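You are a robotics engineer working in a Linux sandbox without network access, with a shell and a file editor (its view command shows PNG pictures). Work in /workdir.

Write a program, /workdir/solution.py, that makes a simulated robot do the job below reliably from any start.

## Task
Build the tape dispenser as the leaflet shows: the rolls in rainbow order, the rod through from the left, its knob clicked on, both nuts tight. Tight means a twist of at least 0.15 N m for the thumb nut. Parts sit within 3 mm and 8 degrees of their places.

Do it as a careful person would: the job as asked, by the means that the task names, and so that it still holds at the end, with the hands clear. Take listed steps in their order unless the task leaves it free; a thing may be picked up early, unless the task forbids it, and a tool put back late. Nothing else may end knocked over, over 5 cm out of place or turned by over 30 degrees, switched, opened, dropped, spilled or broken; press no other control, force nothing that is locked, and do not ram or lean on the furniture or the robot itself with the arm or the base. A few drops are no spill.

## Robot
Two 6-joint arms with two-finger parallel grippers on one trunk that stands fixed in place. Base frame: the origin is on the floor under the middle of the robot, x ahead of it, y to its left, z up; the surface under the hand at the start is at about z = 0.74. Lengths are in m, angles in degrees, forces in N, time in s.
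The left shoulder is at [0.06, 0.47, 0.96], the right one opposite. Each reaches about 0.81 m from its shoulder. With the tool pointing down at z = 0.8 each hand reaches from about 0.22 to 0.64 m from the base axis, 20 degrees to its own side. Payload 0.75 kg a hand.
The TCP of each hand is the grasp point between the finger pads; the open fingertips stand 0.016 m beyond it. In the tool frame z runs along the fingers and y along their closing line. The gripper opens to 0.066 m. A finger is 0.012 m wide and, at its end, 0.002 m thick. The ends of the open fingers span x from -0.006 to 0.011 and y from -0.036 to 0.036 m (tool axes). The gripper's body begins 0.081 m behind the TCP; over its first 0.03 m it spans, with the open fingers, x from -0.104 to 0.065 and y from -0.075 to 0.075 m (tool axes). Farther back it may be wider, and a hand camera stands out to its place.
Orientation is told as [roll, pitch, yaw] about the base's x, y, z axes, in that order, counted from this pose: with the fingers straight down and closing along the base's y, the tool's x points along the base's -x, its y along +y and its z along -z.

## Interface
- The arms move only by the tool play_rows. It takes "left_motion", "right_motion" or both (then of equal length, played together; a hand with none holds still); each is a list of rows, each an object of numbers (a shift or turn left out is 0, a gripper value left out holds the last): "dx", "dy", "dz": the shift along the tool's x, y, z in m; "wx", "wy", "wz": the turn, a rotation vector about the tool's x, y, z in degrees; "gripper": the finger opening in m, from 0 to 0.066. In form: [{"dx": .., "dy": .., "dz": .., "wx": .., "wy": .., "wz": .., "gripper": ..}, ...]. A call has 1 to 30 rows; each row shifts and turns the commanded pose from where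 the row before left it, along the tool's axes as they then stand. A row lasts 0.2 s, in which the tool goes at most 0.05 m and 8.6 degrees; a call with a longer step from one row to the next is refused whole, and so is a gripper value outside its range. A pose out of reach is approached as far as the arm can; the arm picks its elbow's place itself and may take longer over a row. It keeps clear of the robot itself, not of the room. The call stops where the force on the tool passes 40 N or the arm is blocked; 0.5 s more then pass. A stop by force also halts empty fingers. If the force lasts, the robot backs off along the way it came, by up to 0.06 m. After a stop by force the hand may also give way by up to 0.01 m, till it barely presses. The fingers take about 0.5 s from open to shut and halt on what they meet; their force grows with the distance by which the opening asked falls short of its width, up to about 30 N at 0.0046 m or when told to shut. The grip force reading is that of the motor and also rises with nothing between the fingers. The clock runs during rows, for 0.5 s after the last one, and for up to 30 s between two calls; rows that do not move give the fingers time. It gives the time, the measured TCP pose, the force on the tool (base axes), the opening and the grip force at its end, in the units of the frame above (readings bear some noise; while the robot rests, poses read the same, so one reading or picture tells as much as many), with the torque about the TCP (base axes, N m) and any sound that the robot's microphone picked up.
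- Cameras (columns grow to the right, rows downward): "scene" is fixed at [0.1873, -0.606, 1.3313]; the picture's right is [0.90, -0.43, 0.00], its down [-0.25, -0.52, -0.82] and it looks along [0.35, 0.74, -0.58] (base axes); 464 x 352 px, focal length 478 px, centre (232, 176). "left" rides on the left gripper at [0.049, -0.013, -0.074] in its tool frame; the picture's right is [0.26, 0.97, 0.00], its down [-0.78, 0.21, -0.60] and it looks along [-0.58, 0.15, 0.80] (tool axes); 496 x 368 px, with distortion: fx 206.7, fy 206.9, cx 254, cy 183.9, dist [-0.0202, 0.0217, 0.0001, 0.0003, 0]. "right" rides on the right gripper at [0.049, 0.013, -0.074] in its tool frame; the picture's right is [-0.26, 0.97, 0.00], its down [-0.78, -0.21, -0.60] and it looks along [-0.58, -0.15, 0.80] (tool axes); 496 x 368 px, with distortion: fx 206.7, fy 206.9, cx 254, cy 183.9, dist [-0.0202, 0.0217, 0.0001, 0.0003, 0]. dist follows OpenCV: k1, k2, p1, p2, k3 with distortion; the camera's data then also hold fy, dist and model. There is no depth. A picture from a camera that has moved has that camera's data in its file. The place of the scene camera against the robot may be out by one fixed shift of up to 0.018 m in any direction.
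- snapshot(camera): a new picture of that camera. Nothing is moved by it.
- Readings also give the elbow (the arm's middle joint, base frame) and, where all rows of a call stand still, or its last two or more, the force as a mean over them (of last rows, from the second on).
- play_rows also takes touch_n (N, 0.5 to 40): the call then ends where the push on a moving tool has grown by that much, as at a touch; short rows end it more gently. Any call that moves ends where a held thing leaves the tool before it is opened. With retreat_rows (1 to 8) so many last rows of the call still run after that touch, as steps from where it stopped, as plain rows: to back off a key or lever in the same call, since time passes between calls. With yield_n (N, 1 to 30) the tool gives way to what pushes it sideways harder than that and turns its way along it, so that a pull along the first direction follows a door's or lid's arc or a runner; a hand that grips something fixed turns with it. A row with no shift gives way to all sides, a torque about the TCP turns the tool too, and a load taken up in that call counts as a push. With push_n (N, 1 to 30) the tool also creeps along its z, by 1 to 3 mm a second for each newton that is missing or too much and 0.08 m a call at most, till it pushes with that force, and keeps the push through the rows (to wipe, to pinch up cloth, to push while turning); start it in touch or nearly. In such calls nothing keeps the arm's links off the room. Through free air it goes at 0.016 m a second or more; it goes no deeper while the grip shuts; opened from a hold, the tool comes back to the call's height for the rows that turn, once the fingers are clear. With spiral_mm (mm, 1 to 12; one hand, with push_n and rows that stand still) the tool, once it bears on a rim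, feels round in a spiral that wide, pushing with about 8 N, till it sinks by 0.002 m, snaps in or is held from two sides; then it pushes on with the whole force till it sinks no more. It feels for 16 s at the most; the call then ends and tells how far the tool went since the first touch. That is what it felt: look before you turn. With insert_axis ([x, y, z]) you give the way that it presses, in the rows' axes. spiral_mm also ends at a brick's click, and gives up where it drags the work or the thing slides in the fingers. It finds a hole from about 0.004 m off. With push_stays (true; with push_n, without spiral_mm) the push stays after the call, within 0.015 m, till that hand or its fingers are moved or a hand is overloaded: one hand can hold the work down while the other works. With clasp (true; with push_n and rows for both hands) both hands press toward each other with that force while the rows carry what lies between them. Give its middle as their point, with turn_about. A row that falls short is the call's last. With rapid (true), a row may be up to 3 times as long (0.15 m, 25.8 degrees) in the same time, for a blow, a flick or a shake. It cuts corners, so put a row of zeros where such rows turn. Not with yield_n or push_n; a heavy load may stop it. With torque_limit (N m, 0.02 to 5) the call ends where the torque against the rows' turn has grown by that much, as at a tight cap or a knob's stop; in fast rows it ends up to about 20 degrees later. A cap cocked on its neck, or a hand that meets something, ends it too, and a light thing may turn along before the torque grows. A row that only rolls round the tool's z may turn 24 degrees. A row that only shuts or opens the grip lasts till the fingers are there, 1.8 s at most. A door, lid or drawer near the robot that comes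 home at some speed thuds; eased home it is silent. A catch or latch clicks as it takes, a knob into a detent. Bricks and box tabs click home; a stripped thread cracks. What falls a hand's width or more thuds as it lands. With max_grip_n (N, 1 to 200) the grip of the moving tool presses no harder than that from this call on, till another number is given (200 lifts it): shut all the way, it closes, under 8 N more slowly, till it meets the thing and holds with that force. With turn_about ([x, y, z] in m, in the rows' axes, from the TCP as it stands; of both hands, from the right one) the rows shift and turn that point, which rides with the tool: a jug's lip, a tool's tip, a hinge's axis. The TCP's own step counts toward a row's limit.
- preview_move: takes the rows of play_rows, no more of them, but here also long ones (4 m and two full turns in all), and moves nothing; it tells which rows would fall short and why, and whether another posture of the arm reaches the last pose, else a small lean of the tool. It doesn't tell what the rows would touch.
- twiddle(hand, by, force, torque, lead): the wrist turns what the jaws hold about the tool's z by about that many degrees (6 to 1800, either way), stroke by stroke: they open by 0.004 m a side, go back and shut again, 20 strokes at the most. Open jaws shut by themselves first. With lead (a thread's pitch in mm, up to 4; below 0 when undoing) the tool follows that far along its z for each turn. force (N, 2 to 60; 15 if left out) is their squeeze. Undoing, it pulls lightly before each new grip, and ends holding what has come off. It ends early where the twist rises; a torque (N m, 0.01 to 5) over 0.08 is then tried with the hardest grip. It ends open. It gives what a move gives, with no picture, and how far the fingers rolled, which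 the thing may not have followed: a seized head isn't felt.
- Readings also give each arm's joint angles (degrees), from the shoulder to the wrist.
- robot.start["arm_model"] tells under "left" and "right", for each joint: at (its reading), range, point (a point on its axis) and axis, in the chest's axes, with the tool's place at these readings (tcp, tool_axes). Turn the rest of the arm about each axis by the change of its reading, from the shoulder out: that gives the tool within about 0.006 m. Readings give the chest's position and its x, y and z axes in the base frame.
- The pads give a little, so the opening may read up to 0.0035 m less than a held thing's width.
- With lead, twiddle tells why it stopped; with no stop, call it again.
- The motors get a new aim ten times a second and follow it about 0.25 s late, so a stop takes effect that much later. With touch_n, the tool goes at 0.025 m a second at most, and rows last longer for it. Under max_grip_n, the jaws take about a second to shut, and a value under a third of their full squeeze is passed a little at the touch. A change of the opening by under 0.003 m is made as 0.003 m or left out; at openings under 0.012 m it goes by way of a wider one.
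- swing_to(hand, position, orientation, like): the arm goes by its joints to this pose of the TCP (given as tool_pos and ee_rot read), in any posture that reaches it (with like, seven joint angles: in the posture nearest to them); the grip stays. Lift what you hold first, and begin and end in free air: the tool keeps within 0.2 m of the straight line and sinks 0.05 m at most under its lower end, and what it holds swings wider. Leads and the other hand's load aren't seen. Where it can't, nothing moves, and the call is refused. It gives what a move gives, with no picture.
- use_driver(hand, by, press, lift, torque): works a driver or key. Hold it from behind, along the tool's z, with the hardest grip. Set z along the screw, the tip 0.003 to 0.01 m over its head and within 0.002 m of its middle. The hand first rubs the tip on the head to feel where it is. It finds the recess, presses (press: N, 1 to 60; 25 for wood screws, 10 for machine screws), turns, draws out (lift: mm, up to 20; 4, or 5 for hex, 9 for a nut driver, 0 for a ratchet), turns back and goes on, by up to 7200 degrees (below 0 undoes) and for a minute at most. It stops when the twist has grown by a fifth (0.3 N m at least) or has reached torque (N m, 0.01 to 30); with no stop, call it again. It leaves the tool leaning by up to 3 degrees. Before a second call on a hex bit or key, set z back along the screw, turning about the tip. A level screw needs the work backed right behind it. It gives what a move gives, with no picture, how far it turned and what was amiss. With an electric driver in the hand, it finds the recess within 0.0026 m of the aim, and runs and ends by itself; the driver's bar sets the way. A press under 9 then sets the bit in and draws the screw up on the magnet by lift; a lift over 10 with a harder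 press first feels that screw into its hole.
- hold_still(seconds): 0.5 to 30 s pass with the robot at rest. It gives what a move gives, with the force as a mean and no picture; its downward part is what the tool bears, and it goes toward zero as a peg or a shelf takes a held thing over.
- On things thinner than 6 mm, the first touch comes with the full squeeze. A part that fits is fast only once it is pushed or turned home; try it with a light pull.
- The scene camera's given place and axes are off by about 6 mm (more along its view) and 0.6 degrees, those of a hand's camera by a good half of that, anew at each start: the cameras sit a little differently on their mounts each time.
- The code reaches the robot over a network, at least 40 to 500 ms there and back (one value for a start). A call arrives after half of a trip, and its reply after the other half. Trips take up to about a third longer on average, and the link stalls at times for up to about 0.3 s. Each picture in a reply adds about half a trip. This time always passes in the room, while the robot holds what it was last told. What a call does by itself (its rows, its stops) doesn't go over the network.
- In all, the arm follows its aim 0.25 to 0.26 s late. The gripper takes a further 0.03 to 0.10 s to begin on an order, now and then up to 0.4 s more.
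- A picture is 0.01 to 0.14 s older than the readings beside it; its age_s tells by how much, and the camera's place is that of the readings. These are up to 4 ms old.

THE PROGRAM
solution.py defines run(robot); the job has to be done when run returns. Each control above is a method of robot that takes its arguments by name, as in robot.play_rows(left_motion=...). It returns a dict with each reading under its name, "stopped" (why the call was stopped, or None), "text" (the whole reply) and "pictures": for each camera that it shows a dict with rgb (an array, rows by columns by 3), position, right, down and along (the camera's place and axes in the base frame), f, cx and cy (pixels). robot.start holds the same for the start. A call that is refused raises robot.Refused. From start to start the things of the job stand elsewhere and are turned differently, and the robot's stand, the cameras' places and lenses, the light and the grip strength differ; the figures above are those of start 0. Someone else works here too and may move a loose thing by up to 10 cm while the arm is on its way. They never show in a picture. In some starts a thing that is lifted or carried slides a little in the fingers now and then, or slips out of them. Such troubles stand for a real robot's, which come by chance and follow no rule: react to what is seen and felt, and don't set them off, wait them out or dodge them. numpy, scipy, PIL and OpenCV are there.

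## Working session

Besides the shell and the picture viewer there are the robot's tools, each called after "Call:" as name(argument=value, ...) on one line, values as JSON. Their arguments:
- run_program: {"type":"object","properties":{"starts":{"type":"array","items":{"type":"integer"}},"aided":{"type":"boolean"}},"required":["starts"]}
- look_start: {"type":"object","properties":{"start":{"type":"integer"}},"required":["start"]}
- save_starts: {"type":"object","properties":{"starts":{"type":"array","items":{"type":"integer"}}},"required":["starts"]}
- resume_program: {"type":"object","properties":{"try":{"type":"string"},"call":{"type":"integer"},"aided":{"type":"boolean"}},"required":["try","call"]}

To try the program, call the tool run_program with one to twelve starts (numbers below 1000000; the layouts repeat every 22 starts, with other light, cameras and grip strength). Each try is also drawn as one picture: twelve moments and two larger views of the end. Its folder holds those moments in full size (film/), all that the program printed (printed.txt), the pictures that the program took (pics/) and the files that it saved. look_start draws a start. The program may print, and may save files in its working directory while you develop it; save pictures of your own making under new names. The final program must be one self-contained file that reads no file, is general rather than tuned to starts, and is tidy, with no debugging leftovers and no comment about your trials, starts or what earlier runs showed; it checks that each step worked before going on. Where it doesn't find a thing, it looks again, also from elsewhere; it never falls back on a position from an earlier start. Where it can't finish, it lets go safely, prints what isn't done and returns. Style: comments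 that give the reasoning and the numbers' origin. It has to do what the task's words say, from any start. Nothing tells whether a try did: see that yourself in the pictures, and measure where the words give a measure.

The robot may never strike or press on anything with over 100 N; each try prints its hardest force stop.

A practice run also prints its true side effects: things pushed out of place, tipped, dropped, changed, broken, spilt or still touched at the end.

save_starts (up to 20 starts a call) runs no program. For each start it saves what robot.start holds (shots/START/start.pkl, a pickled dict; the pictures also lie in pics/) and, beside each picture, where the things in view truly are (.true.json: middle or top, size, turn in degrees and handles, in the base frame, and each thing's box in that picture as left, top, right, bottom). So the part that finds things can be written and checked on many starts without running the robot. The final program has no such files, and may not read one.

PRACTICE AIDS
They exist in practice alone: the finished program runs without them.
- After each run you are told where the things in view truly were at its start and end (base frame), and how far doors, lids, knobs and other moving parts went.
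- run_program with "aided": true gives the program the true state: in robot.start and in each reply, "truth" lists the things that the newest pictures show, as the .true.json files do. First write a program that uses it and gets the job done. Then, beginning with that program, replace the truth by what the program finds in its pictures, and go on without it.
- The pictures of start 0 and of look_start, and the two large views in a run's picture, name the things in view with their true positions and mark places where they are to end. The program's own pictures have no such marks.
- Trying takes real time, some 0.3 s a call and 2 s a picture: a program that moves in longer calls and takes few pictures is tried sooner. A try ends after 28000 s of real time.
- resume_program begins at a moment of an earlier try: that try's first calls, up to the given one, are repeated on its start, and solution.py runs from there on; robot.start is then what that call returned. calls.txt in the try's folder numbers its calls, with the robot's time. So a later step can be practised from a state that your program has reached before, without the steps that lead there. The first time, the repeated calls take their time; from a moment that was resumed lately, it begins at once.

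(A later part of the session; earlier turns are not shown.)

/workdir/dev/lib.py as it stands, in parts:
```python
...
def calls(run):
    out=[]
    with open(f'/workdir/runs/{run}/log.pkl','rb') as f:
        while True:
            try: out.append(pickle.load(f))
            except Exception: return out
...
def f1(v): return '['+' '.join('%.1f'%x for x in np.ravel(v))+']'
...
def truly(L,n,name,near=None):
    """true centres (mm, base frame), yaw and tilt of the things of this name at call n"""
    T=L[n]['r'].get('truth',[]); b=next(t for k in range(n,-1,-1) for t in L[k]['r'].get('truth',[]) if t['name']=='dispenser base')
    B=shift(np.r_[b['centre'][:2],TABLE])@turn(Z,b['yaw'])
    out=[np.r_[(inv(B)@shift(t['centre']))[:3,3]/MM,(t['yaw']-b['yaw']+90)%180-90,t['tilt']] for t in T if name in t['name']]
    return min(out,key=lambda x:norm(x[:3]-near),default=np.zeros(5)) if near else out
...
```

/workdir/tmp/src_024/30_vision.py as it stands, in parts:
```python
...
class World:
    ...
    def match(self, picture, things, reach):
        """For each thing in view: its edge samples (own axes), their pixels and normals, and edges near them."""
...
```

```bash
cd /workdir && cat > tmp/pl.py <<'E'
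import sys; sys.path.insert(0,'/workdir/dev')
from lib import *
r=sys.argv[1]; L=calls(r)
for n in map(int,sys.argv[2:]):
    print(n)
    for nm in ('divider','end plate','tape roll'):
        for x in sorted(truly(L,n,nm),key=lambda x:x[0]):
            if abs(x[0])<110 and abs(x[1])<60: print('  ',nm,f1(x))
E
python tmp/pl.py 024_start55 465 477 534 622; R=024 W=170 ./q 55 200 440 | grep -E "rests|fetch|Look"; cat src/15_kinds*
```

```text
465
   divider [-51.0 25.0 32.0 0.0 4.0]
   divider [-26.0 19.0 38.0 1.0 17.0]
   divider [0.0 24.0 32.0 0.0 0.0]
   divider [25.0 24.0 32.0 0.0 0.0]
   divider [52.0 24.0 32.0 0.0 0.0]
   end plate [-81.0 25.0 36.0 0.0 1.0]
   end plate [80.0 25.0 36.0 0.0 0.0]
   tape roll [-66.0 24.0 31.0 0.0 30.0]
   tape roll [-39.0 25.0 31.0 0.0 15.0]
   tape roll [-13.0 25.0 31.0 0.0 2.0]
   tape roll [14.0 25.0 31.0 0.0 15.0]
   tape roll [38.0 25.0 31.0 0.0 5.0]
   tape roll [65.0 24.0 31.0 0.0 36.0]
477
   divider [-50.4 23.1 32.0 0.0 2.0]
   divider [-22.3 18.6 38.0 0.0 19.0]
   divider [0.6 23.0 32.0 0.0 0.0]
   divider [26.6 23.5 32.0 0.0 0.0]
   divider [52.6 23.9 32.0 0.0 0.0]
   end plate [-78.4 23.6 37.0 0.0 4.0]
   end plate [80.6 23.4 36.0 0.0 0.0]
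   tape roll [-64.4 23.9 31.0 0.0 32.0]
   tape roll [-37.4 24.4 31.0 0.0 15.0]
   tape roll [-11.4 23.8 31.0 0.0 1.0]
   tape roll [13.6 24.2 31.0 0.0 15.0]
   tape roll [38.6 23.7 31.0 0.0 1.0]
   tape roll [65.6 24.1 31.0 0.0 34.0]
534
   divider [-52.3 23.8 32.0 0.0 0.0]
   divider [-22.5 19.4 38.0 0.0 18.0]
   divider [0.2 23.2 32.0 0.0 0.0]
   divider [26.3 23.4 32.0 0.0 0.0]
   divider [51.5 23.5 32.0 0.0 0.0]
   end plate [-80.4 23.4 36.0 1.0 0.0]
   end plate [80.7 24.0 36.0 0.0 0.0]
   tape roll [-65.3 23.2 31.0 0.0 33.0]
   tape roll [-39.1 23.4 31.0 0.0 15.0]
   tape roll [-11.0 23.8 31.0 0.0 2.0]
   tape roll [13.2 23.8 31.0 0.0 15.0]
   tape roll [38.4 23.9 31.0 0.0 0.0]
   tape roll [64.6 24.0 31.0 0.0 30.0]
622
   divider [-52.1 23.7 32.0 0.0 0.0]
   divider [-23.0 21.7 37.0 0.0 17.0]
   divider [0.1 23.5 32.0 0.0 0.0]
   divider [25.6 23.8 32.0 0.0 0.0]
   divider [52.3 23.4 32.0 0.0 0.0]
   end plate [-80.7 23.7 36.0 0.0 0.0]
   end plate [80.9 23.3 36.0 0.0 0.0]
   tape roll [-66.4 23.7 31.0 0.0 32.0]
   tape roll [-39.9 24.2 31.0 0.0 15.0]
   tape roll [-11.3 24.2 31.0 0.0 1.0]
   tape roll [12.3 24.1 31.0 0.0 15.0]
   tape roll [38.0 23.4 31.0 0.0 0.0]
   tape roll [64.4 23.9 31.0 0.0 30.0]
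#211 rests red roll [-0.4 -0.1 0.4 0.0 0.2 0.2]
#211 fetch divider left 2.9 lean 20 to base [-26.0 24.0 33.0]
#247 rests divider [-0.2 -0.1 0.0 -0.0 -0.2 -0.5]
#247 fetch divider left 1.8 lean 10 to base [-52.0 24.0 33.0]
#281 rests divider [0.1 -0.1 -0.0 0.1 0.1 0.0]
#281 fetch divider right 1.7 lean 10 to base [52.0 24.0 33.0]
#305 rests divider [0.0 0.1 -0.1 0.5 -0.1 0.6]
#305 fetch divider left 1.1 lean 1 to base [0.0 24.0 33.0]
#333 rests divider [0.0 -0.1 -0.0 0.0 0.1 -0.3]
#333 fetch divider left 0.4 lean 0 to base [26.0 24.0 33.0]
#360 rests divider [-0.2 -0.1 -0.0 0.1 0.2 -0.7]
#360 fetch end plate right 0.2 lean 10 to base [80.5 24.0 33.0]
#385 rests end plate [-0.0 0.4 -0.5 -0.2 0.2 -0.2]
#385 fetch end plate left 0.1 lean 0 to base [-80.5 24.0 33.0]
#413 rests end plate [0.1 0.1 -0.0 -0.0 -0.1 0.3]
#413 fetch rod right 9.4 lean 31 to None [300.0 -180.0 748.8]
#434 rests rod [-0.5 1.7 -0.1 -0.0 -0.8 -1.4]
#434 fetch rod left 1.3 lean 19 to base [-4.0 24.0 33.0]
# ---------------------------------------------------------------------------- how things lie and are held

CARRIERS = ["base", "plate rack", "roll rack", "rest"]
LONG = CARRIERS + ["rod", "bar"]
PLATES = ["divider", "end plate"]
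KIT = CARRIERS + 2 * ["end plate"] + 5 * ["divider"] + 6 * ["roll"] + ["knob", "rod", "bar", "nut", "nut"]

FLIPS = turn(Z, (0, 180))
SPINS = np.arange(0, 360, 10)
PINCH = FLIPS @ TOOL_DOWN @ mm(-PAD_X, 0, -FINGERTIP)  # from above, fingertips at the origin, closing along y
ON_END = turn(Y, (90, -90))

# Turns that leave a thing as it was.
SYMMETRY = {"base": EYE, "plate rack": FLIPS, "roll rack": FLIPS, "rest": EYE,
            "roll": combine(FLIPS, turn(X, SPINS)), "divider": FLIPS, "end plate": FLIPS,
            "rod": turn(X, SPINS), "knob": turn(X, SPINS), "bar": combine(FLIPS, turn(X, (0, 180))), "nut": turn(Z, SPINS)}

# The ways in which a thing can rest on a level surface through the origin.
RESTS = {"base": [EYE], "plate rack": [EYE], "roll rack": [EYE], "rest": [EYE],
         "roll": [mm(z=7.5) @ ON_END[0], mm(z=21)],
         "divider": [mm(z=2) @ ON_END[0], mm(z=-PLATE_FOOT), mm(z=25) @ turn(X, 90)],
         "end plate": [mm(z=4.5) @ ON_END[0], mm(z=-PLATE_FOOT), mm(z=25) @ turn(X, 90)],
         "rod": [mm(z=8.8) @ turn(Y, 1.6)],
         "knob": [*(mm(z=10) @ ON_END), mm(z=11)],
         "bar": [mm(z=6), mm(z=9) @ turn(X, 90)],
         "nut": [mm(z=7.5), mm(z=12.3) @ ON_END[0], mm(z=7.5) @ turn(X, 180)]}

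# How far a thing is expected to move between two looks.
ON_TABLE = np.diag(spread((4, 4, 0.02), (0.01, 0.01, 3)))
ANYHOW = np.diag(spread(3, 6))
RIDING = np.diag(spread(0.6, 1))
IN_HAND = np.diag(spread((1.5, 0.7, 1.5), (2, 3, 1)))  # about the fingertips, in the tool's axes
ASKEW = np.diag(spread((2, 1, 2), (6, 5, 4)))
ON_STUD = np.diag(spread((1.5, 1.5, 0.7), 1))
TIPS = mm(PAD_X, 0, FINGERTIP - 3)


def play_of(thing):
    if isinstance(thing.parent, Arm):
        return adjoint(inv(thing.local) @ TIPS) @ IN_HAND * (2 if thing.kind == "roll" else 1)  # a roll gives
    return ON_TABLE if thing.kind in CARRIERS else ON_STUD if thing.kind == "nut" and thing.parent else ANYHOW / 2


# Where each kind of part can sit on the base or a rack.
SEATS = {("divider", "base"): mm(SLOTS[1:-1], AXIS_Y, AXIS_Z), ("divider", "plate rack"): mm(RACK_SLOTS[1:-1], 0, AXIS_Z),
         ("end plate", "base"): mm(SLOTS[::6], AXIS_Y, AXIS_Z), ("end plate", "plate rack"): mm(RACK_SLOTS[::6], 0, AXIS_Z),
         ("roll", "base"): mm(POCKETS, AXIS_Y, ROLL_Z), ("roll", "roll rack"): mm(RACK_POCKETS, 0, 28.8),
         ("rod", "base"): mm([-4], AXIS_Y, AXIS_Z), ("rod", "rest"): mm(0, 24.5, 22) @ FLIPS,
         ("knob", "base"): mm([95], AXIS_Y, AXIS_Z), ("knob", "roll rack"): FLIPS @ mm(102, 0, 21),
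         ("bar", "base"): mm([0], STUD_Y, 34), ("bar", "rest"): mm([0], -22, 22),
         ("nut", "base"): mm(STUDS, STUD_Y, 47.5)}
# How a part may stand in a seat, the likeliest first: a plate leans in its slot or has not gone down, the rod is short of home.
FOOT = mm(z=PLATE_FOOT)
IN_SEAT = dict.fromkeys(PLATES, combine(mm(z=(0, 5, 11)), FOOT @ turn(Y, (0, 3.5, -3.5)) @ inv(FOOT)))
IN_SEAT["rod"] = mm((0, -4, -8))
ROD_TIP = 101.0  # from the rod's middle
RUN_UP = {"rod": -200.0, "knob": 32.0}  # so far (mm) from its seat, either is 20 mm short of meeting anything


class Seat:
    """A place for a thing: on a carrier (the base or a rack), or on the table if that is None."""

    def __init__(self, carrier, local):
        self.carrier, self.local = carrier, local

    @property
    def pose(self):
        return self.carrier.pose @ self.local if self.carrier else self.local

    def run_up(self, kind):
        """The shift to where a thing starts on its straight way in."""
        endwise = kind in RUN_UP and self.carrier and self.carrier.kind == "base"
        return MM * (RUN_UP[kind] * self.pose[:3, 0] if endwise else 50 * Z)

    def has(self, thing, millimetres=2.8, degrees=7.5):
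        """Whether a thing sits here; the task allows 3 mm and 8 degrees."""
        return bool(norm(thing.pose[:3, 3] - self.pose[:3, 3]) < millimetres * MM
                    and skew(thing.kind, thing.pose, self.pose) < degrees)


def skew(kind, a, b):
    """The angle between two poses of a thing, its symmetry aside."""
    if kind in ("roll", "rod", "knob", "nut"):
        cosine = (inv(a) @ b).diagonal()[2 if kind == "nut" else 0]
        return np.degrees(np.arccos(np.clip(abs(cosine) if kind == "roll" else cosine, -1, 1)))
    return angle_between(combine(a, SYMMETRY[kind]), b).min()


def seats_on(carriers, kind):
    return [Seat(carrier, local) for carrier in carriers for local in SEATS.get((kind, carrier.kind), ())]


def free_seats(world, kind):
    return [seat for seat in seats_on(world.things, kind) if not any(seat.has(other, 13, 181) for other in world.all(kind, "knob"))]


class Grasps:
    """Ways to hold one kind of thing: tool poses in its axes, its width there, and the cost of fitting it so held."""

    def __init__(self):
        self.poses, self.closings = np.zeros((2, 0, 4, 4))
        self.widths, self.costs, self.flat = np.zeros((3, 0))

    def add(self, frame, leans, beyond, width, cost=0.0, askew=0, flat=False):
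        """Close along a frame's y, the hand leaning toward its x, with the fingertips some mm beyond its origin.

        Jaws that close a little askew square the thing up. flat says that it has to lie on its face for this grasp.
        """
        poses, closings = (combine(frame, turn(X, np.multiply(askew, k)), turn(Y, leans), mm(z=-beyond), PINCH) for k in (0, 1))
        self.poses, self.closings = np.r_[self.poses, poses], np.r_[self.closings, closings]
        self.widths, self.costs, self.flat = np.c_[[self.widths, self.costs, self.flat], np.tile([[width * MM], [cost], [flat]], len(poses))]
        return self


FACES = turn(Z, 90)
LEANS = np.arange(-50, 51, 10)
UNABLE = 1000.0  # the cost of what cannot be done


def plate_grasps(thickness, top):
    """A plate is fitted held by its faces or across its width. One that has fallen may offer no more than its hole and one edge."""
    grasps = Grasps().add(mm(z=10 + 0.38 * top) @ FACES, LEANS, 0, thickness).add(EYE, (40, 50), thickness / 5 - 0.8, 50, 4)
    grasps.add(turn(X, (45, 90, 135, 180)) @ mm(z=18) @ FACES, (-50, -25, 0, 25, 50), 0, thickness, 4)
    grasps.add(EYE, (20, 70, 90, 110, 130), thickness / 3, 50, UNABLE)
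    for angle, edge in ((0, 25), (90, top), (-90, -PLATE_FOOT)):  # a fingertip in the hole bears 4.7 mm off its middle
        grasps.add(turn(X, angle) @ mm(y=(edge + 4.7) / 2), (-110, -90, -70, 70, 90, 110), thickness / 3, edge - 4.7,
                   UNABLE, flat=True)
    return grasps


# A leaning fingertip meets a round side 2 mm past its widest, so it must reach at least that far.
# The rod's head and the knob end next to an end plate, so there the hand has to lean outward.
GRASPS = {
    "base": Grasps().add(mm((-13, 13), AXIS_Y - 3, BASE_TOP) @ FACES, (-20, 0, 20), 4.5, 35),
    "roll": (Grasps().add(mm(z=11) @ FACES, 0, 0, 15).add(EYE, (0, 20, 35, 45, 55, 70, 90), 3.5, 42, 0.3)
             .add(mm(2, 18), (40, 50, 70, 90), 0, 6, UNABLE, flat=True).add(mm(z=12) @ FACES @ turn(X, 13), (-15, 0, 15), 0, 18, 4)),
    "divider": plate_grasps(4, 26).add(turn(X, 90) @ mm(y=-1), (50, 70, 90, 110, 130), 1.3, 54, UNABLE),
    "end plate": plate_grasps(9, 34),
    "rod": Grasps().add(mm(-93), LEANS[:5], 4, 22).add(mm((-65, -15, 30)), LEANS, 4, 12, UNABLE),
    "knob": Grasps().add(mm(2), (15, 30, 45, 55), 3.5, 22).add(EYE, (-90, -70, -45, -20, 0, 70, 90), 3.5, 22, UNABLE),
    "bar": (Grasps().add(EYE, LEANS[5:], 2.5, 18).add(mm(45), LEANS, 2.5, 18, 1)
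            .add(mm((0, 45)), LEANS, 2.5, 19, 3, askew=(-12, 12)).add(combine(mm((0, 45)), turn(X, (-28, 28))), LEANS, 3.5, 21, 6)),
    "nut": Grasps().add(mm(z=2.5), np.arange(0, 181, 15), 3, 24),
}
# Shut fingertips whose edge bears on the middle of the rod's head.
NUDGES = combine(turn(X, SPINS), mm(-ROD_TIP), turn(Y, (-22, -30, -40, -50)), mm(-5), PINCH)
```

```bash
cd /workdir && cat v; ./v 024_start55 0 465 477
```

```text
#!/usr/bin/env python3
# v run half_mm n... : overlays of looks -> tmp/a.png
import sys; sys.path.insert(0,'/workdir/dev')
from lib import *
ims=[]; run=sys.argv[1]; h=float(sys.argv[2])
for n in sys.argv[3:]:
    if ':' in n: run,n=n.split(':')
    W,P,T=get_look('start'+run if '_' not in run else run,n)
    for p in P: ims.append(zoomed(W,p,T[-1].pose_in(p)[:3,3],h,380,things=T) if h else draw(W,p,T,1.25))
montage(ims,min(len(ims),4 if h else 3),'/workdir/tmp/a.png')
```

View /workdir/tmp/a.png

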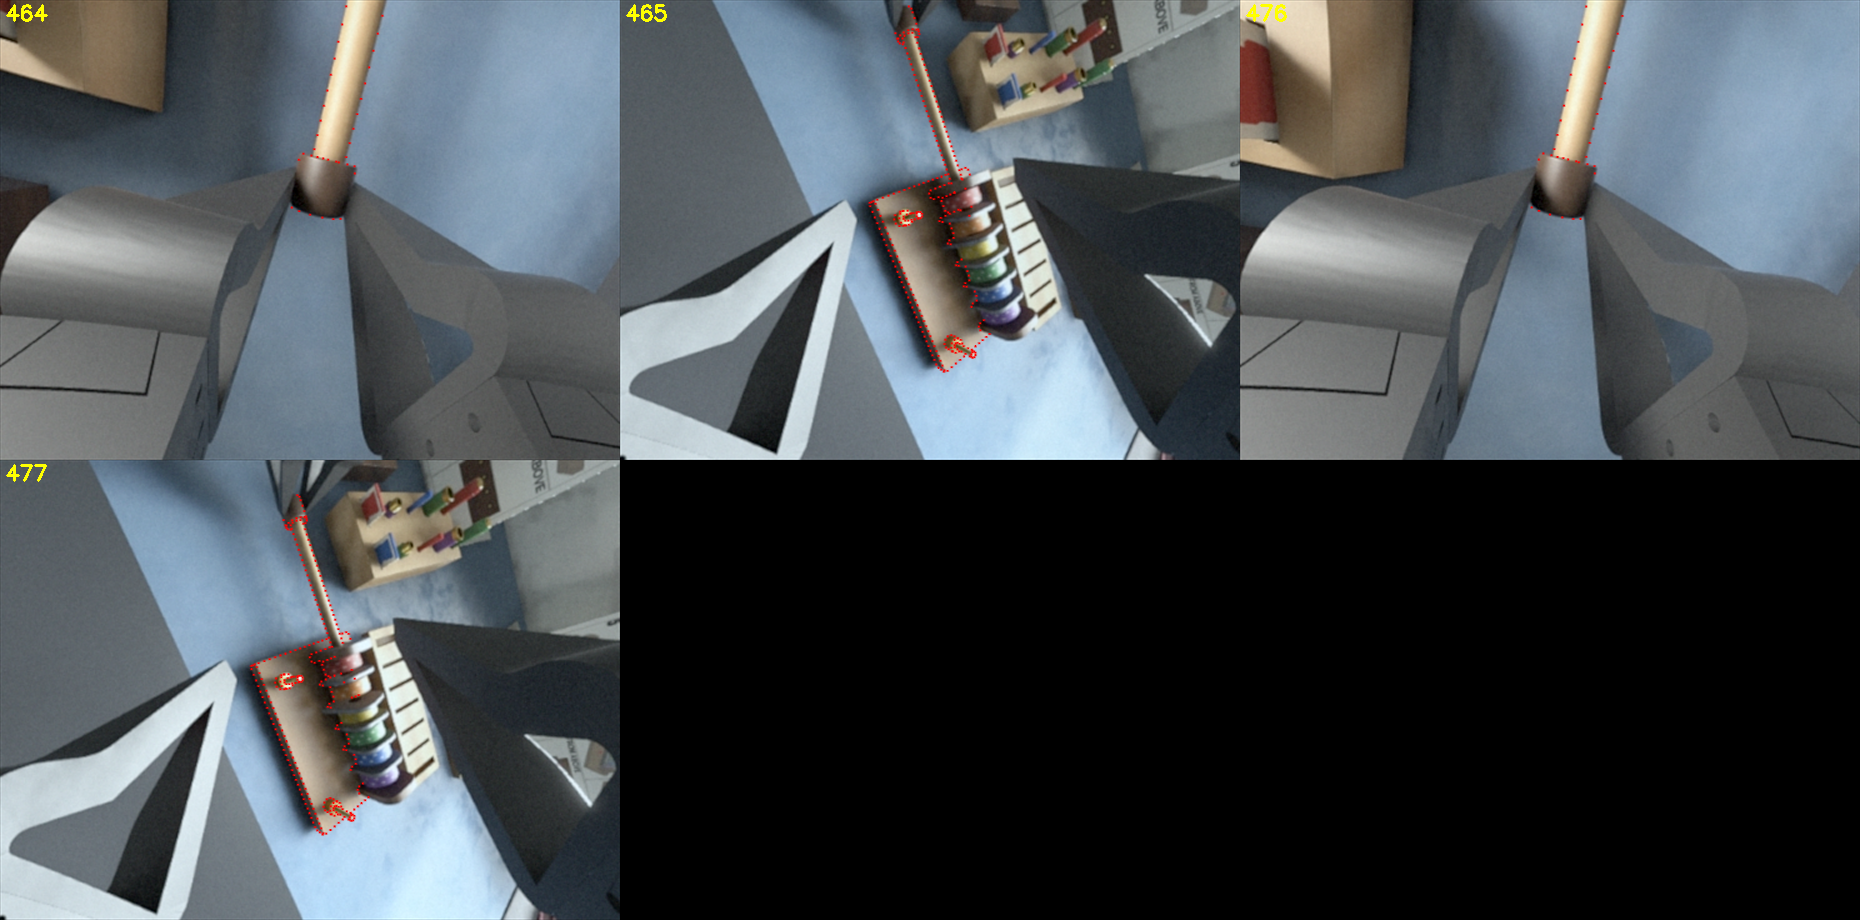

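```bash
cd /workdir && cat > tmp/pl2.py <<'E'
import sys; sys.path.insert(0,'/workdir/dev')
from lib import *
r=sys.argv[1]; L=calls(r); last=None
for n in range(int(sys.argv[2]),int(sys.argv[3])):
    if not L[n]['r'].get('truth'): continue
    x=truly(L,n,sys.argv[4],(float(sys.argv[5]),24,33))
    if abs(x[0]-float(sys.argv[5]))<13 and (last is None or abs(x-last).max()>1.9):
        print(n,L[n]['name'],f1(x)); last=x
E
python tmp/pl2.py 024_start55 225 470 divider -26; R=024 W=170 ./p 55 228 282 | grep -v "^ " | head -60
```

```text
225 play_rows [-25.6 20.5 80.0 0.0 12.0]
226 play_rows [-25.6 20.5 43.0 1.0 12.0]
231 play_rows [-25.6 21.5 38.0 1.0 15.0]
232 play_rows [-25.6 21.5 39.0 0.0 13.0]
235 play_rows [-24.7 16.4 47.0 1.0 22.0]
239 play_rows [-24.7 17.4 39.0 0.0 22.0]
240 play_rows [-24.7 18.4 38.0 1.0 17.0]
#228 see lr base 0.81/757 d0.1,0.0 | divider 0.78/41 d0.5,1.0 > d0.5,1.0
#230 feed 0 aim [0.0 0.0 0.0] start [-0.1 1.2 -1.0]
#231 gone [-0.0 2.0 -7.5] [0.1 1.2 5.5]
#232 plate [0.3 4.9 9.5 0.4 -0.6 0.5]
#234 see lr base 0.82/775 d0.1,0.1 | divider 0.71/42 d0.3,0.3 > d0.3,0.3
#234 plate [0.0 4.8 9.6 0.2 -0.9 0.3]
#237 see lr base 0.81/776 d0.2,0.0 | divider 0.78/41 d0.5,0.6 > d0.5,0.6
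#238 feed 0 aim [0.0 0.0 0.0] start [0.0 0.5 -0.0]
#239 gone [0.8 0.8 -8.4] [2.7 -2.3 8.1]
#240 plate [0.3 3.8 7.9 0.3 -0.3 0.4]
#242 see lr base 0.80/785 d0.4,0.0 | divider 0.68/40 d0.5,0.7 > d0.5,0.7
#242 plate [0.7 3.3 8.2 -0.3 -0.8 0.4]
#247 see lr base 0.80/915 d0.6,0.1 > d0.6,0.1 | divider 0.75/60 d0.2,0.5 > d0.2,0.5 | yellow 0.98/48 d0.3,1.0 | orange 0.80/49 d0.4,0.6 > d0.4,0.6
#247 rests divider [-0.2 -0.1 0.0 -0.0 -0.2 -0.5]
#247 == STATE t=514 cpu=65 mem=230
#247 fetch divider left 1.8 lean 10 to base [-52.0 24.0 33.0]
#249 see l plate r 0.96/483 d0.1,0.1 | divider 1.00/24 d0.1,0.6
#258 grip divider [0.9 0.0 -1.1 -0.2 0.0 -0.1] width 2.9 of 4
#263 see lr base 0.80/824 d0.4,0.1 > d0.4,0.1 | divider 0.98/57 d0.3,0.4
#267 see lr base 0.77/766 d0.1,0.1 > d0.1,0.1 | divider 0.82/61 d0.2,0.3
#272 feed 0 aim [0.0 0.0 0.0] start [-0.4 0.3 -0.4]
#273 gone [0.1 0.4 -9.2] [0.3 -1.5 5.5]
#274 plate [0.2 0.9 4.1 -0.1 0.1 0.1]
#276 see lr base 0.75/732 d0.3,0.0 > d0.3,0.0 | divider 0.76/59 d0.1,0.3 > d0.1,0.3
#276 plate [0.1 0.7 4.2 0.2 -0.1 0.1]
#281 see lr base 0.76/856 d0.3,0.0 > d0.3,0.0 | divider 0.78/60 d0.1,0.1 > d0.1,0.1 | red rol 0.88/66 d0.3,0.5 | orange 0.87/46 d0.2,0.2
#281 rests divider [0.1 -0.1 -0.0 0.1 0.1 0.0]
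#281 == STATE t=562 cpu=70 mem=230
#281 fetch divider right 1.7 lean 10 to base [52.0 24.0 33.0]
```

```bash
cd /workdir && R=024 W=170 ./p 55 211 228; ./v 024_start55 50 224 228 242 247
```

```text
#211 see lr base 0.88/737 d0.3,0.0 | red rol 0.89/47 d0.6,0.3 | orange 0.96/51 d0.6,0.4
#211 rests red roll [-0.4 -0.1 0.4 0.0 0.2 0.2]
#211 == STATE t=449 cpu=59 mem=230
#211 fetch divider left 2.9 lean 20 to base [-26.0 24.0 33.0]
#214 see l plate r 0.95/341 d0.2,0.1 | divider 1.00/24 d0.1,0.4
#217 grip divider [-0.0 -0.3 -0.3 0.2 -0.2 -0.0] width 2.9 of 4
#224 see lr base 0.79/833 d0.4,0.0 > d0.4,0.0 | divider 0.95/39 d0.4,1.0
#228 see lr base 0.81/757 d0.1,0.0 | divider 0.78/41 d0.5,1.0 > d0.5,1.0
```

View /workdir/tmp/a.png

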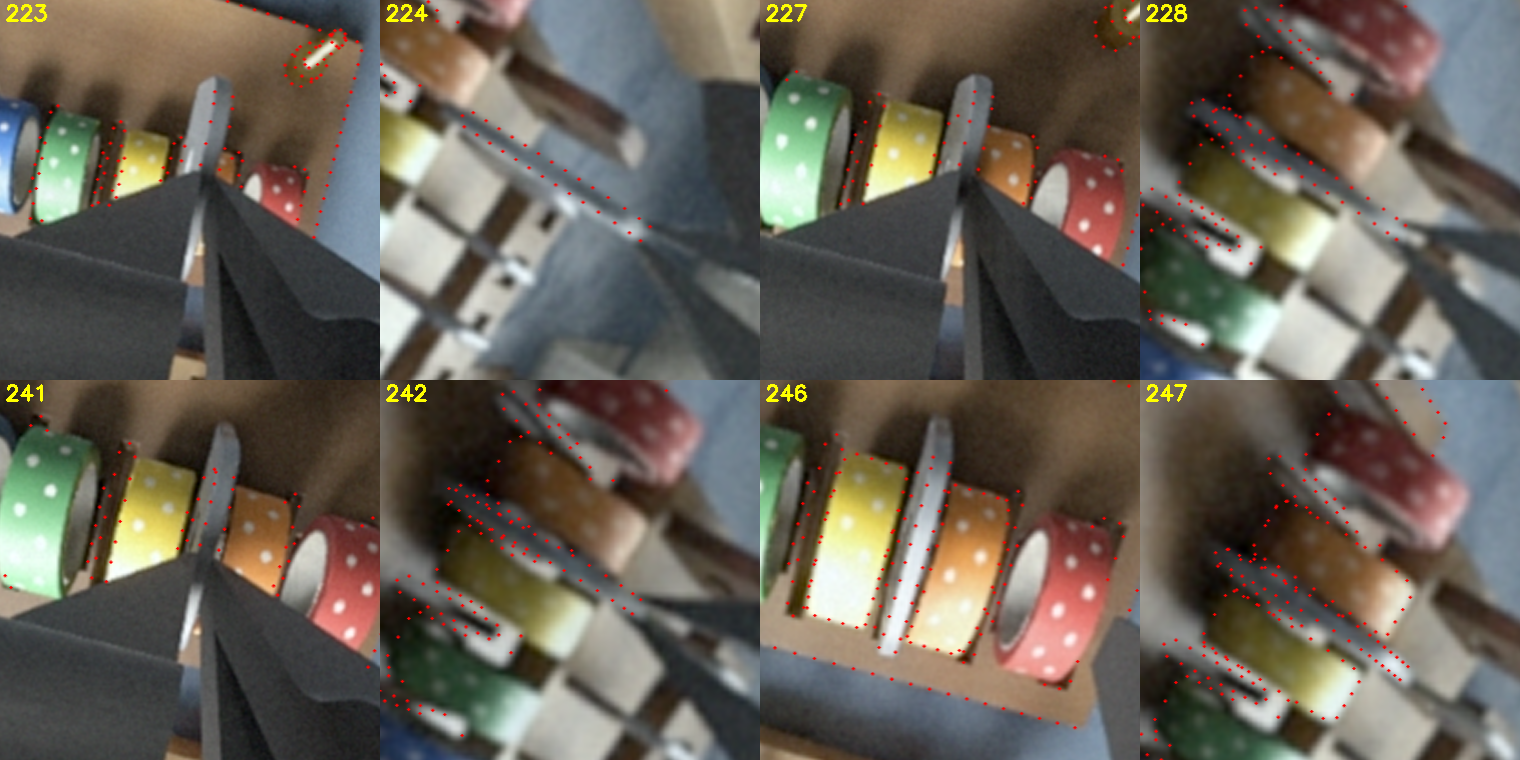

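```bash
cd /workdir && cat src/45_find*
```

```text
# ---------------------------------------------------------------------------- finding things

# The air over the table, in cells of 4 mm at some heights (mm).
CELL = 4 * MM
GRID = np.moveaxis(np.mgrid[0.16:0.84:CELL, -0.52:0.52:CELL], 0, -1)
LEVELS = np.array([2, 6, 10, 15, 21, 28, 36, 46, 58, 72, 86, 100])
LEVEL_OF = np.abs(np.arange(101)[:, None] - LEVELS).argmin(1)
HUES = np.exp(1j * np.radians([0, 27, 55, 130, 215, 275]))  # of the rainbow's colours


def cell_of(points):
    cells = np.clip((points[..., :2] - GRID[0, 0]) / CELL + 0.5, 0, np.subtract(GRID.shape[:2], 1)).astype(np.int32)
    return cells[..., 0], cells[..., 1]


def disc(radius):
    return cv2.getStructuringElement(cv2.MORPH_ELLIPSE, (2 * radius + 1,) * 2)


def middle(tints):
    return complex(np.median(np.real(tints)), np.median(np.imag(tints)))


def tops_of(things):
    """The height (mm) of these things over each cell."""
    tops = np.zeros(GRID.shape[:2], np.float32)
    for thing in things:
        for hull in [] if isinstance(thing.parent, Arm) else thing.shape.hulls:
            corners = carry(thing.pose, hull.corners)
            outline = cv2.convexHull(np.stack(cell_of(corners)[::-1], -1))
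            tops = np.maximum(tops, cv2.fillConvexPoly(0 * tops, outline, (corners[:, 2].max() - TABLE) / MM))
    return tops


def mismatch(shape, poses, pictures, samples, cap, plain=None):
    """For each pose: how far its edges lie from like edges in the pictures, as a share of the cap (pixels).

    plain lists for each picture the edge samples that nothing hides, where that is known.
    """
    plain = plain or [np.arange(len(shape.edges))] * len(pictures)
    rows = np.unique(np.concatenate([[0], *plain]))
    rows = np.unique(rows[np.linspace(0, len(rows) - 1, samples).astype(int)])
    # A pose that is hardly seen must not win, so each starts with a few poor samples.
    total, count = np.full(len(poses), 0.3 * len(rows)), np.full(len(poses), 0.4 * len(rows))
    for picture, unhidden in zip(pictures, plain):
        between = inv(picture.pose) @ poses
        shown = np.flatnonzero(picture.inside(picture.pixels(between[:, :3, 3]), -10))
        for near in np.array_split(shown, len(shown) // 1500 + 1):
            turned = np.swapaxes(between[near, :3, :3], 1, 2)
            places, tangents, seen = shape.facing(-dot(turned, between[near, None, :3, 3]), rows)
            places, tangents = carry(between[near], places), tangents @ turned
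            along = tangents[..., :2] * places[..., 2:] - places[..., :2] * tangents[..., 2:]
            bins = np.rint(np.arctan2(along[..., 0], -along[..., 1]) / np.pi * EDGE_BINS).astype(int) % EDGE_BINS
            distance = picture.edge_distance[(bins, *picture.index(picture.pixels(places)))]
            seen &= (distance < 255) & np.isin(rows, unhidden)
            total[near] += (np.minimum(distance / (4 * cap), 1) * seen).sum(1)
            count[near] += seen.sum(1)
    return total / count


def apart(kind, poses, pose):
    """How far (m) each of the poses leaves a thing's corners from where one pose has them, its symmetry aside."""
    corners = np.vstack([hull.corners for hull in SHAPES[kind].hulls])
    return KDTree(carry(pose, corners)).query(carry(poses, corners[::3]))[0].max(-1)


def convincing(thing):
    """The share of edge samples that a true pose finds at least; a wrong one finds up to half by chance.

    A rack is found before its load, which hides many of its edges.
    """
    return 0.52 if thing.kind in CARRIERS[1:] else 0.7


class Clutter:
    """How high the things that are not part of the kit stand, at the most."""

    def __init__(self, heights):
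        self.heights = heights.astype(np.float32)
        self.distances = cv2.distanceTransform((heights == 0).astype(np.uint8), cv2.DIST_L2, 3) * CELL

    def height(self, points):
        heights = self.heights[cell_of(points)]
        return np.where(heights > 0, TABLE + heights * MM, 0)

    def distance(self, points):
        return self.distances[cell_of(points)]


class Search:
    """Finds things anywhere in a set of pictures that were taken while nothing moved."""

    def __init__(self, world, pictures):
        self.world, self.pictures = world, pictures
        self.seen = self.full = None

    def mat_tint(self, arm):
        """The commonest colour that a camera sees on the middle of the table."""
        if arm not in self.world.mat:
            spots = np.insert(GRID[30:110:4, 65:195:4].reshape(-1, 2), 2, TABLE, 1)
            tints = np.concatenate([np.where(picture.hidden, np.nan, picture.tints())[picture.index(picture.project(spots))]
                                    for picture in self.pictures if picture.arm is arm])
            tints = tints[~np.isnan(tints)]
            self.world.mat[arm] = max(tints[::len(tints) // 200 + 1], key=lambda tint: (np.abs(tints - tint) < 0.09).sum())
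        return self.world.mat[arm]

    def background(self, picture):
        """Mask of the bare mat, and of the bare wood of the base and the racks."""
        tints, bright = picture.tints(), picture.rgb.mean(2)
        relative = tints / self.mat_tint(picture.arm)
        mask = (np.abs(relative.real - 1.12) < 0.58) & (np.abs(relative.imag) < 0.22)
        parts = picture.cover([(thing.shape, thing.pose_in(picture)) for thing in self.world.things if thing.kind not in CARRIERS], 1)
        for carrier in self.world.all(*CARRIERS):
            bare = picture.cover([(carrier.shape, carrier.pose)], 0) & ~parts & ~picture.hidden
            if bare.any():
                mask |= bare & (np.abs(tints - middle(tints[bare])) < 0.16) & (bright > 0.55 * np.median(bright[bare]))
        return mask

    def carve(self):
        """A cell is empty if the background shows through it; full is the belief, from 0 to 1, that it is not."""
        seen, empty = np.zeros((2, len(LEVELS), *GRID.shape[:2]), np.float32)
        for picture in self.pictures:
            told = ~picture.hidden & (picture.rgb[..., 2] < 250)
            background = self.background(picture) & told
            for k, level in enumerate(LEVELS):
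                index = picture.index(picture.project(np.insert(GRID, 2, TABLE + level * MM, 2)))
                seen[k] += told[index]
                empty[k] += background[index]
        self.seen = seen[0] >= 2
        self.full = np.clip(1 - 2.5 * empty / (seen + 0.1), 0, 1)
        self.full[:2] = self.full[:3].max(0)  # the sides of metal parts mirror the mat

    def clutter(self):
        """What fills cells and is no known thing."""
        heights = np.r_[0, LEVELS + 4][np.cumprod(self.full > 0.6, 0).sum(0)].astype(np.float32)
        heights[(cv2.dilate(tops_of(self.world.things), disc(2)) > 0) | (heights < 8)] = 0
        heights[GRID[..., 0] < (BEAM_X + 25) * MM] = 0  # the beam hides this strip
        # Specks are dropped; gaps are closed where a spot of the mat's colour has carved into something.
        return Clutter(cv2.morphologyEx(cv2.morphologyEx(heights, cv2.MORPH_OPEN, disc(3)), cv2.MORPH_CLOSE, disc(4)))

    def guesses(self, kind, turns, count, piled, near):
        """The likeliest poses for a thing that lies, turned in one of the given ways, on the table or piled on known things."""
        tops = tops_of(self.world.things)
        unknown = self.full * (LEVELS[:, None, None] > cv2.dilate(tops, disc(1)))
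        # Leaflets and other mats are wider than any thing of the kit; only near a lost thing are they searched.
        allowed = cv2.morphologyEx(unknown[0], cv2.MORPH_OPEN, disc(19 if kind in CARRIERS else 9)) < 0.5
        if near is not None:
            allowed = (allowed | piled) & (norm(GRID - near[:2]) < 0.14)
        wanted = self.seen & allowed & (cv2.morphologyEx(unknown[:8 if piled else 2].max(0), cv2.MORPH_CLOSE, disc(5)) > 0.3)
        stride = 2 if kind in LONG else 1
        cells = np.argwhere(wanted[::stride, ::stride]) * stride
        tops, unknown = np.pad(cv2.erode(tops, disc(1)) * piled, 40), np.pad(unknown * allowed, ((0,), (40,), (40,)))
        strides, shape = np.array([tops.shape[1], 1]), SHAPES[kind]
        some = self.world.random.permutation(len(shape.inset(0)))[:40]
        places, layers, best = ((cells + 40) @ strides)[:, None], np.array([shape.inset(by)[some] for by in (0, 3, -8)]), []
        for turned in turns:
            points = carry(turned, layers)
            under, inside, outside = places + (np.rint(points[..., :2] / CELL).astype(int) @ strides)[:, None]
            rise = (tops.take(under) - points[0, :, 2] / MM).max(1)
            levels = tops.size * LEVEL_OF.take((rise[:, None] + points[1:, None, :, 2] / MM).astype(int), mode="clip")
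            score = (2 * unknown.take(inside + levels[0]) - unknown.take(outside + levels[1])).mean(1)
            keep = np.argsort(-score)[:10 * count // len(turns)]
            best.append((score[keep], shift(np.c_[GRID[tuple(cells[keep].T)], TABLE + rise[keep] * MM]) @ turned))
        scores, poses = (np.concatenate(each) for each in zip(*best))
        # No single spot may take up all guesses: each further one there counts a little less.
        spots = np.rint(poses[:, :2, 3] / 0.03) @ (100, 1)
        order = np.lexsort((-scores, spots))
        scores[order] -= 5 * (np.arange(len(order)) - np.searchsorted(spots[order], spots[order])) / count
        return poses[np.argsort(-scores)[:count]]

    def refine(self, kind, poses, doubt, others, plain=None):
        """The few poses, unlike each other and inside none of the others, that fit best after a random walk downhill."""
        shape = SHAPES[kind]

        def fittest(poses, costs, count):
            poses, chosen = poses[np.argsort(costs)[:30 * count]], []
            for other in others:
                cores = carry(inv(other.pose) @ poses, shape.inset(6)[::3])
                poses = poses[np.min([hull.distance(cores).min(1) for hull in other.shape.hulls], 0) > -1 * MM]
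            while len(poses) and len(chosen) < count:
                chosen.append(poses[0])
                poses = poses[apart(kind, poses, poses[0]) > 7 * MM]
            return np.reshape(chosen, (-1, 4, 4))

        poses = fittest(poses, mismatch(shape, poses, self.pictures, 30, 7, plain), 12)
        for size in np.geomspace(0.9, 0.2, 8):
            steps = self.world.random.normal(size=(len(poses), 24, 6)) @ doubt.T * size
            steps[:, 0] = 0
            tried = poses[:, None] @ screw(steps)
            costs = mismatch(shape, tried.reshape(-1, 4, 4), self.pictures, 80, 2 + 3 * size, plain).reshape(-1, 24)
            poses, costs = tried[np.arange(len(poses)), costs.argmin(1)], costs.min(1)
        return fittest(poses, costs, 3)

    def views_of(self, pose, count):
        """The pictures that show a place largest."""
        spots = carry(pose, np.outer((-0.02, 0, 0.02), X))
        return sorted(self.pictures, key=lambda picture: norm(picture.pose[:3, 3] - spots[1])
                      + picture.hidden[picture.index(picture.project(spots))].mean())[:count]

    def fit(self, thing, pictures, reach=5):
        """Pull a thing onto its edges, helped by what rides on it. Returns the share of samples that found an edge, and their number."""
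        world = self.world
        riders = {rider: rider.local for rider in world.things if rider.parent is thing}
        for rider in riders:
            world.set(rider, rider.pose, RIDING, thing)
        shares, counts = np.transpose(list(world.adjust(pictures, [thing, *riders], reach).values()))
        for rider, local in riders.items():  # most are seen too poorly to be moved for good
            world.set(rider, thing.pose @ local, RIDING, thing)
        return max(shares @ counts / max(counts.sum(), 1), shares[0] * (counts[0] > 30)), counts.sum()

    def accept(self, thing, poses, doubt, parent, least, samples=None, enough=1.0):
        """Take the pose whose share of edges found is most over its least, if any is. Returns the share, or 0."""
        world, saved, best = self.world, self.world.save(), (-0.02, 0, None)
        for pose, needed in zip(poses, np.broadcast_to(least, len(poses))):
            pictures = self.views_of(pose, 20 if thing.kind in CARRIERS else 8)
            world.set(thing, pose, doubt, parent)
            share, count = self.fit(thing, pictures)
            trace_try(thing, pose, share, count)
            if count >= (samples or len(thing.shape.edges)) and share - needed > best[0] + 0.02:
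                best = share - needed, share, world.save()
            world.restore(saved, pictures)
            if best[1] > enough:
                break
        world.restore(best[2] or saved, self.pictures)
        return best[1]

    def seated(self, thing, seat, least, samples=None):
        return self.accept(thing, combine(seat.pose, IN_SEAT.get(thing.kind, EYE)), ANYHOW / 3, seat.carrier, least, samples, 0.8)

    def find(self, thing, near=None):
        """Look in the free seats first, then for the thing lying plainly, then for it leaning on something.

        A lost thing may also hang where it left the hand, or be poorly seen between its neighbours.
        """
        world, kind, least = self.world, thing.kind, convincing(thing)
        seats = sorted(free_seats(world, kind), key=lambda seat: mismatch(thing.shape, seat.pose[None], self.pictures, 200, 4)[0])
        doubt = ON_TABLE if kind in CARRIERS else ANYHOW
        ways = (turns_of(kind), 1000, False), (turns_of(kind, world.random), 12000, True)
        return (any(self.seated(thing, seat, least) for seat in seats[:2])
                or any(self.accept(thing, self.refine(kind, self.guesses(kind, *way, near), doubt, world.things), doubt, None, least)
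                       for way in ways)
                or near is not None and (self.around(thing, thing.pose, doubt / 2, [] if kind in LONG else world.things)
                                         or any(self.seated(thing, seat, least - 0.1) for seat in seats if seat.has(thing, 13, 30))))

    def around(self, thing, pose, doubt, others, rival=0.0, samples=None):
        """Search up to four times as far round a pose as the thing is expected to move.

        The farther off a find is, the more clearly it has to beat the share that a rival fit has reached.
        """
        plain = [self.world.visible(picture, [thing])[0][0] for picture in self.pictures] if samples else None
        leeway = doubt
        if isinstance(thing.parent, Arm):  # a held thing slides along the pads, unless it has never lain flat on them
            leeway = doubt * (1, 0, 1, 0, 1, 0)
            if rival < convincing(thing):
                leeway = doubt = adjoint(inv(thing.local) @ TIPS) @ ASKEW
        steps = self.world.random.normal(size=(1500, 6)) @ leeway.T * np.linspace(1, 4, 1500)[:, None]
        poses = self.refine(thing.kind, pose @ screw(steps), leeway, others, plain)
        margins = np.array([min(0.02 + 0.01 * norm((found - pose)[:3, 3]) / MM + 0.01 * skew(thing.kind, found, pose), 0.3) for found in poses])
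        return self.accept(thing, poses, doubt, thing.parent, np.maximum(rival + margins, convincing(thing)), samples)

    def track(self, thing):
        """Follow a thing that may have moved a little. False if it is not there, None if it is out of sight."""
        world, saved, pose, doubt = self.world, self.world.save(), thing.pose, play_of(thing)
        seat = next((seat for seat in seats_on(world.things, thing.kind) if seat.carrier is thing.parent and seat.has(thing, 13, 30)), None)
        if seat and seat.has(thing):  # starting from the seat each time, errors cannot add up
            world.set(thing, seat.pose, doubt / 1.5, seat.carrier)
        else:
            world.loosen(thing, doubt)
        loose, fits = world.save(), []
        for reach in (6, 2.5):  # a far reach may draw what has not moved to stronger edges nearby
            world.restore(loose)
            fits.append((*self.fit(thing, self.views_of(pose, 10), reach), world.save()))
        share, count, fitted = max(fits, key=lambda fit: fit[0])
        world.restore(fitted, self.pictures)
        trace_track(self, thing, pose, share, count)
        if count >= 12 and share < convincing(thing) + 0.1:
            if seat:
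                share = self.seated(thing, seat, share + 0.04, 0.7 * count) or share
            if not thing.fast:
                others = [other for other in world.things if other is not thing and (other.kind == thing.kind or seat and thing.kind == "roll")]
                share = self.around(thing, pose, doubt, others, share, 0.7 * count) or share
            trace_track(self, thing, pose, share, 0)
        if count < 12 or share < min(convincing(thing) - 0.1, 0.55 if thing.parent else 1):
            world.restore(saved, self.pictures)
            return None if count < 12 or thing.fast else False
        return True

    def take_stock(self):
        """Check each known thing and search for the others: the carriers first, as their bare wood shows up the parts."""
        world, arms_before = self.world, self.world.covariance[:36, :36].copy()
        for group in (world.kit[:len(CARRIERS)], world.kit[len(CARRIERS):]):
            for thing in group:
                if thing in world.things and thing.parent not in world.arms and self.track(thing) is False:
                    world.forget(thing)
            self.carve()
            for near in (False, True):
                for thing in group:
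                    if thing not in world.things and not (near and thing.local is EYE):
                        self.find(thing, thing.pose[:3, 3] if near else None)
        # The search has used each picture many times over, so the estimate is made once more from its old doubts.
        for thing in world.things:
            world.set(thing, thing.pose, play_of(thing), thing.parent)
        world.covariance = block_diag(arms_before, *(world.covariance[thing.columns, thing.columns] for thing in world.kit))
        world.adjust(self.pictures, world.things, 3)
        if len({picture.arm for picture in self.pictures}) > 1:  # one hand alone sees too little of the table
            world.clutter = self.clutter()
        rolls = world.all("roll")
        for roll in rolls:
            if roll.hue is None or roll.parent not in (world.kit[0], *world.arms):  # in these, little of it shows
                roll.hue = self.hue_of(roll)
        hues = np.array([roll.hue for roll in rolls])
        for k, number in zip(*linear_sum_assignment(np.abs(hues[:, None] - HUES) ** 2)):
            rolls[k].number, rolls[k].name = number, RAINBOW[number] + " roll"

    def hue_of(self, roll):
        """The hue of a roll's tape, as a complex number of size 1."""
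        normals = turn(X, SPINS)[:, :3, 2] @ roll.pose[:3, :3].T
        spots, tints = roll.pose[:3, 3] + 21 * MM * normals, []
        for picture in self.views_of(roll.pose, 10):
            index = picture.index(picture.project(spots))
            facing = (dot(normals, unit(picture.pose[:3, 3] - spots)) > 0.3) & (normals[:, 2] > normals[:, 2].max() - 0.4)
            tints.extend(picture.tints()[index][facing & ~picture.hidden[index] & ~self.world.screened(picture, spots)])
        return np.exp(1j * np.angle(middle(tints))) if tints else 0


def turns_of(kind, random=None):
    """A thing's plain ways to lie, at every yaw; with a random source, leaning ones."""
    turns = combine(turn(Z, np.arange(0, 360, 4 if kind in LONG else 10)), RESTS[kind])
    turns[:, :3, 3] = 0
    if random and kind not in CARRIERS:
        leans = random.normal(size=(700, 6)) * spread(0, (8, 8, 2) if kind in LONG else (25, 25, 5))
        return screw(leans) @ turns[random.integers(len(turns), size=len(leans))]
    chosen = []
    while len(turns):
        chosen.append(turns[0])
        turns = turns[angle_between(turns[:, None], combine(turns[0], SYMMETRY[kind])).min(1) > 1]
    return np.array(chosen)
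```

```bash
cd /workdir && grep -n "def viewpoints" -A48 src/40_plan*; cat > tmp/pl3.py <<'E'
import sys,re; sys.path.insert(0,'/workdir/dev')
from lib import *
rows=[]
for d in sorted(glob.glob(f'runs/{sys.argv[1]}_start*')):
    last=None
    for l in open(d+'/out.txt'):
        m=re.match(r'#(\d+) +plate \[(.*)\]',l)
        if m: last=(int(m[1]),np.array(m[2].split(),float))
        if re.search('rests (divider|end plate)',l) and last: rows.append((d[5:],*last,l.strip())); last=None
z=np.array([r[2][2] for r in rows]); print(len(z),np.histogram(z,np.arange(0,12))[0])
for r in rows:
    if r[2][2]>6.3: print(r[0],r[1],f1(r[2]),r[3])
E
python tmp/pl3.py '02[0-4]'
```

```text
258:    def viewpoints(self, arm, targets, rival, unlike, across):
259-        """Tool poses, best first, from which a hand's camera sees the target points.
260-
261-        They keep clear of the rival's solids, differ from its sight line, and look across the direction that matters most.
262-        """
263-        centre, distance = targets.mean(0), 0.15
264-        ahead = np.degrees(np.arctan2(*(centre - arm.shoulder)[1::-1]))
265-        tools = combine(shift(centre), turn(Z, ahead + np.array([-35, 0, 35])), turn(Y, (20, 0, -25, -50)), TOOL_DOWN,
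266-                        turn(Z, np.arange(0, 360, 30)))
267-        # This sight line passes just beyond the open fingertips, where they hide nothing.
268-        sight = arm.mount[:3, :3] @ unit(Z - 0.25 * Y)
269-        reaches = distance * np.array([1, 1.3, 1.8])
270-        tools = combine(tools, shift(-arm.mount[:3, 3] - np.outer(reaches, sight)))
271-        joints, eyes = arm.joints_for(tools), (tools @ arm.mount)[:, :3, 3]
272-        costs = 3 * np.log(norm(eyes - centre) / distance) + np.abs(joints - arm.joints).sum(1) / 400
273-        costs += 3 * np.maximum(unit(centre - eyes) @ unlike, 0) ** 4 + 4 * norm(unit(centre - eyes) @ across.T) ** 2
274-        near = [thing for thing in self.world.things if norm(thing.pose[:3, 3] - centre) < 12 * MM]
275-        for target in targets:
276-            hidden = np.zeros(len(tools), bool)
277-            for shape, pose in [*rival, *self.standing(near), (BEAM, EYE)]:
278-                for hull in shape.hulls:
279-                    hidden |= hull.blocks(carry(inv(pose), target[None])[0], carry(inv(pose), eyes), -1 * MM)
280-            costs += hidden * 6 / len(targets)
281-        first = np.argsort(costs + posture_cost(joints))[:300]
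282-        costs = self.price(arm, tools[first], WIDE, costs[first], rival=rival)
283-        order = np.argsort(costs)
284-        return tools[first[order[costs[order] < 12 + 1.5 * (across ** 2).sum()]]]Traceback (most recent call last):
  File "/workdir/tmp/pl3.py", line 6, in <module>
    for l in open(d+'/out.txt'):
             ~~~~^^^^^^^^^^^^^^
FileNotFoundError: [Errno 2] No such file or directory: 'runs/022_start45/out.txt'
```

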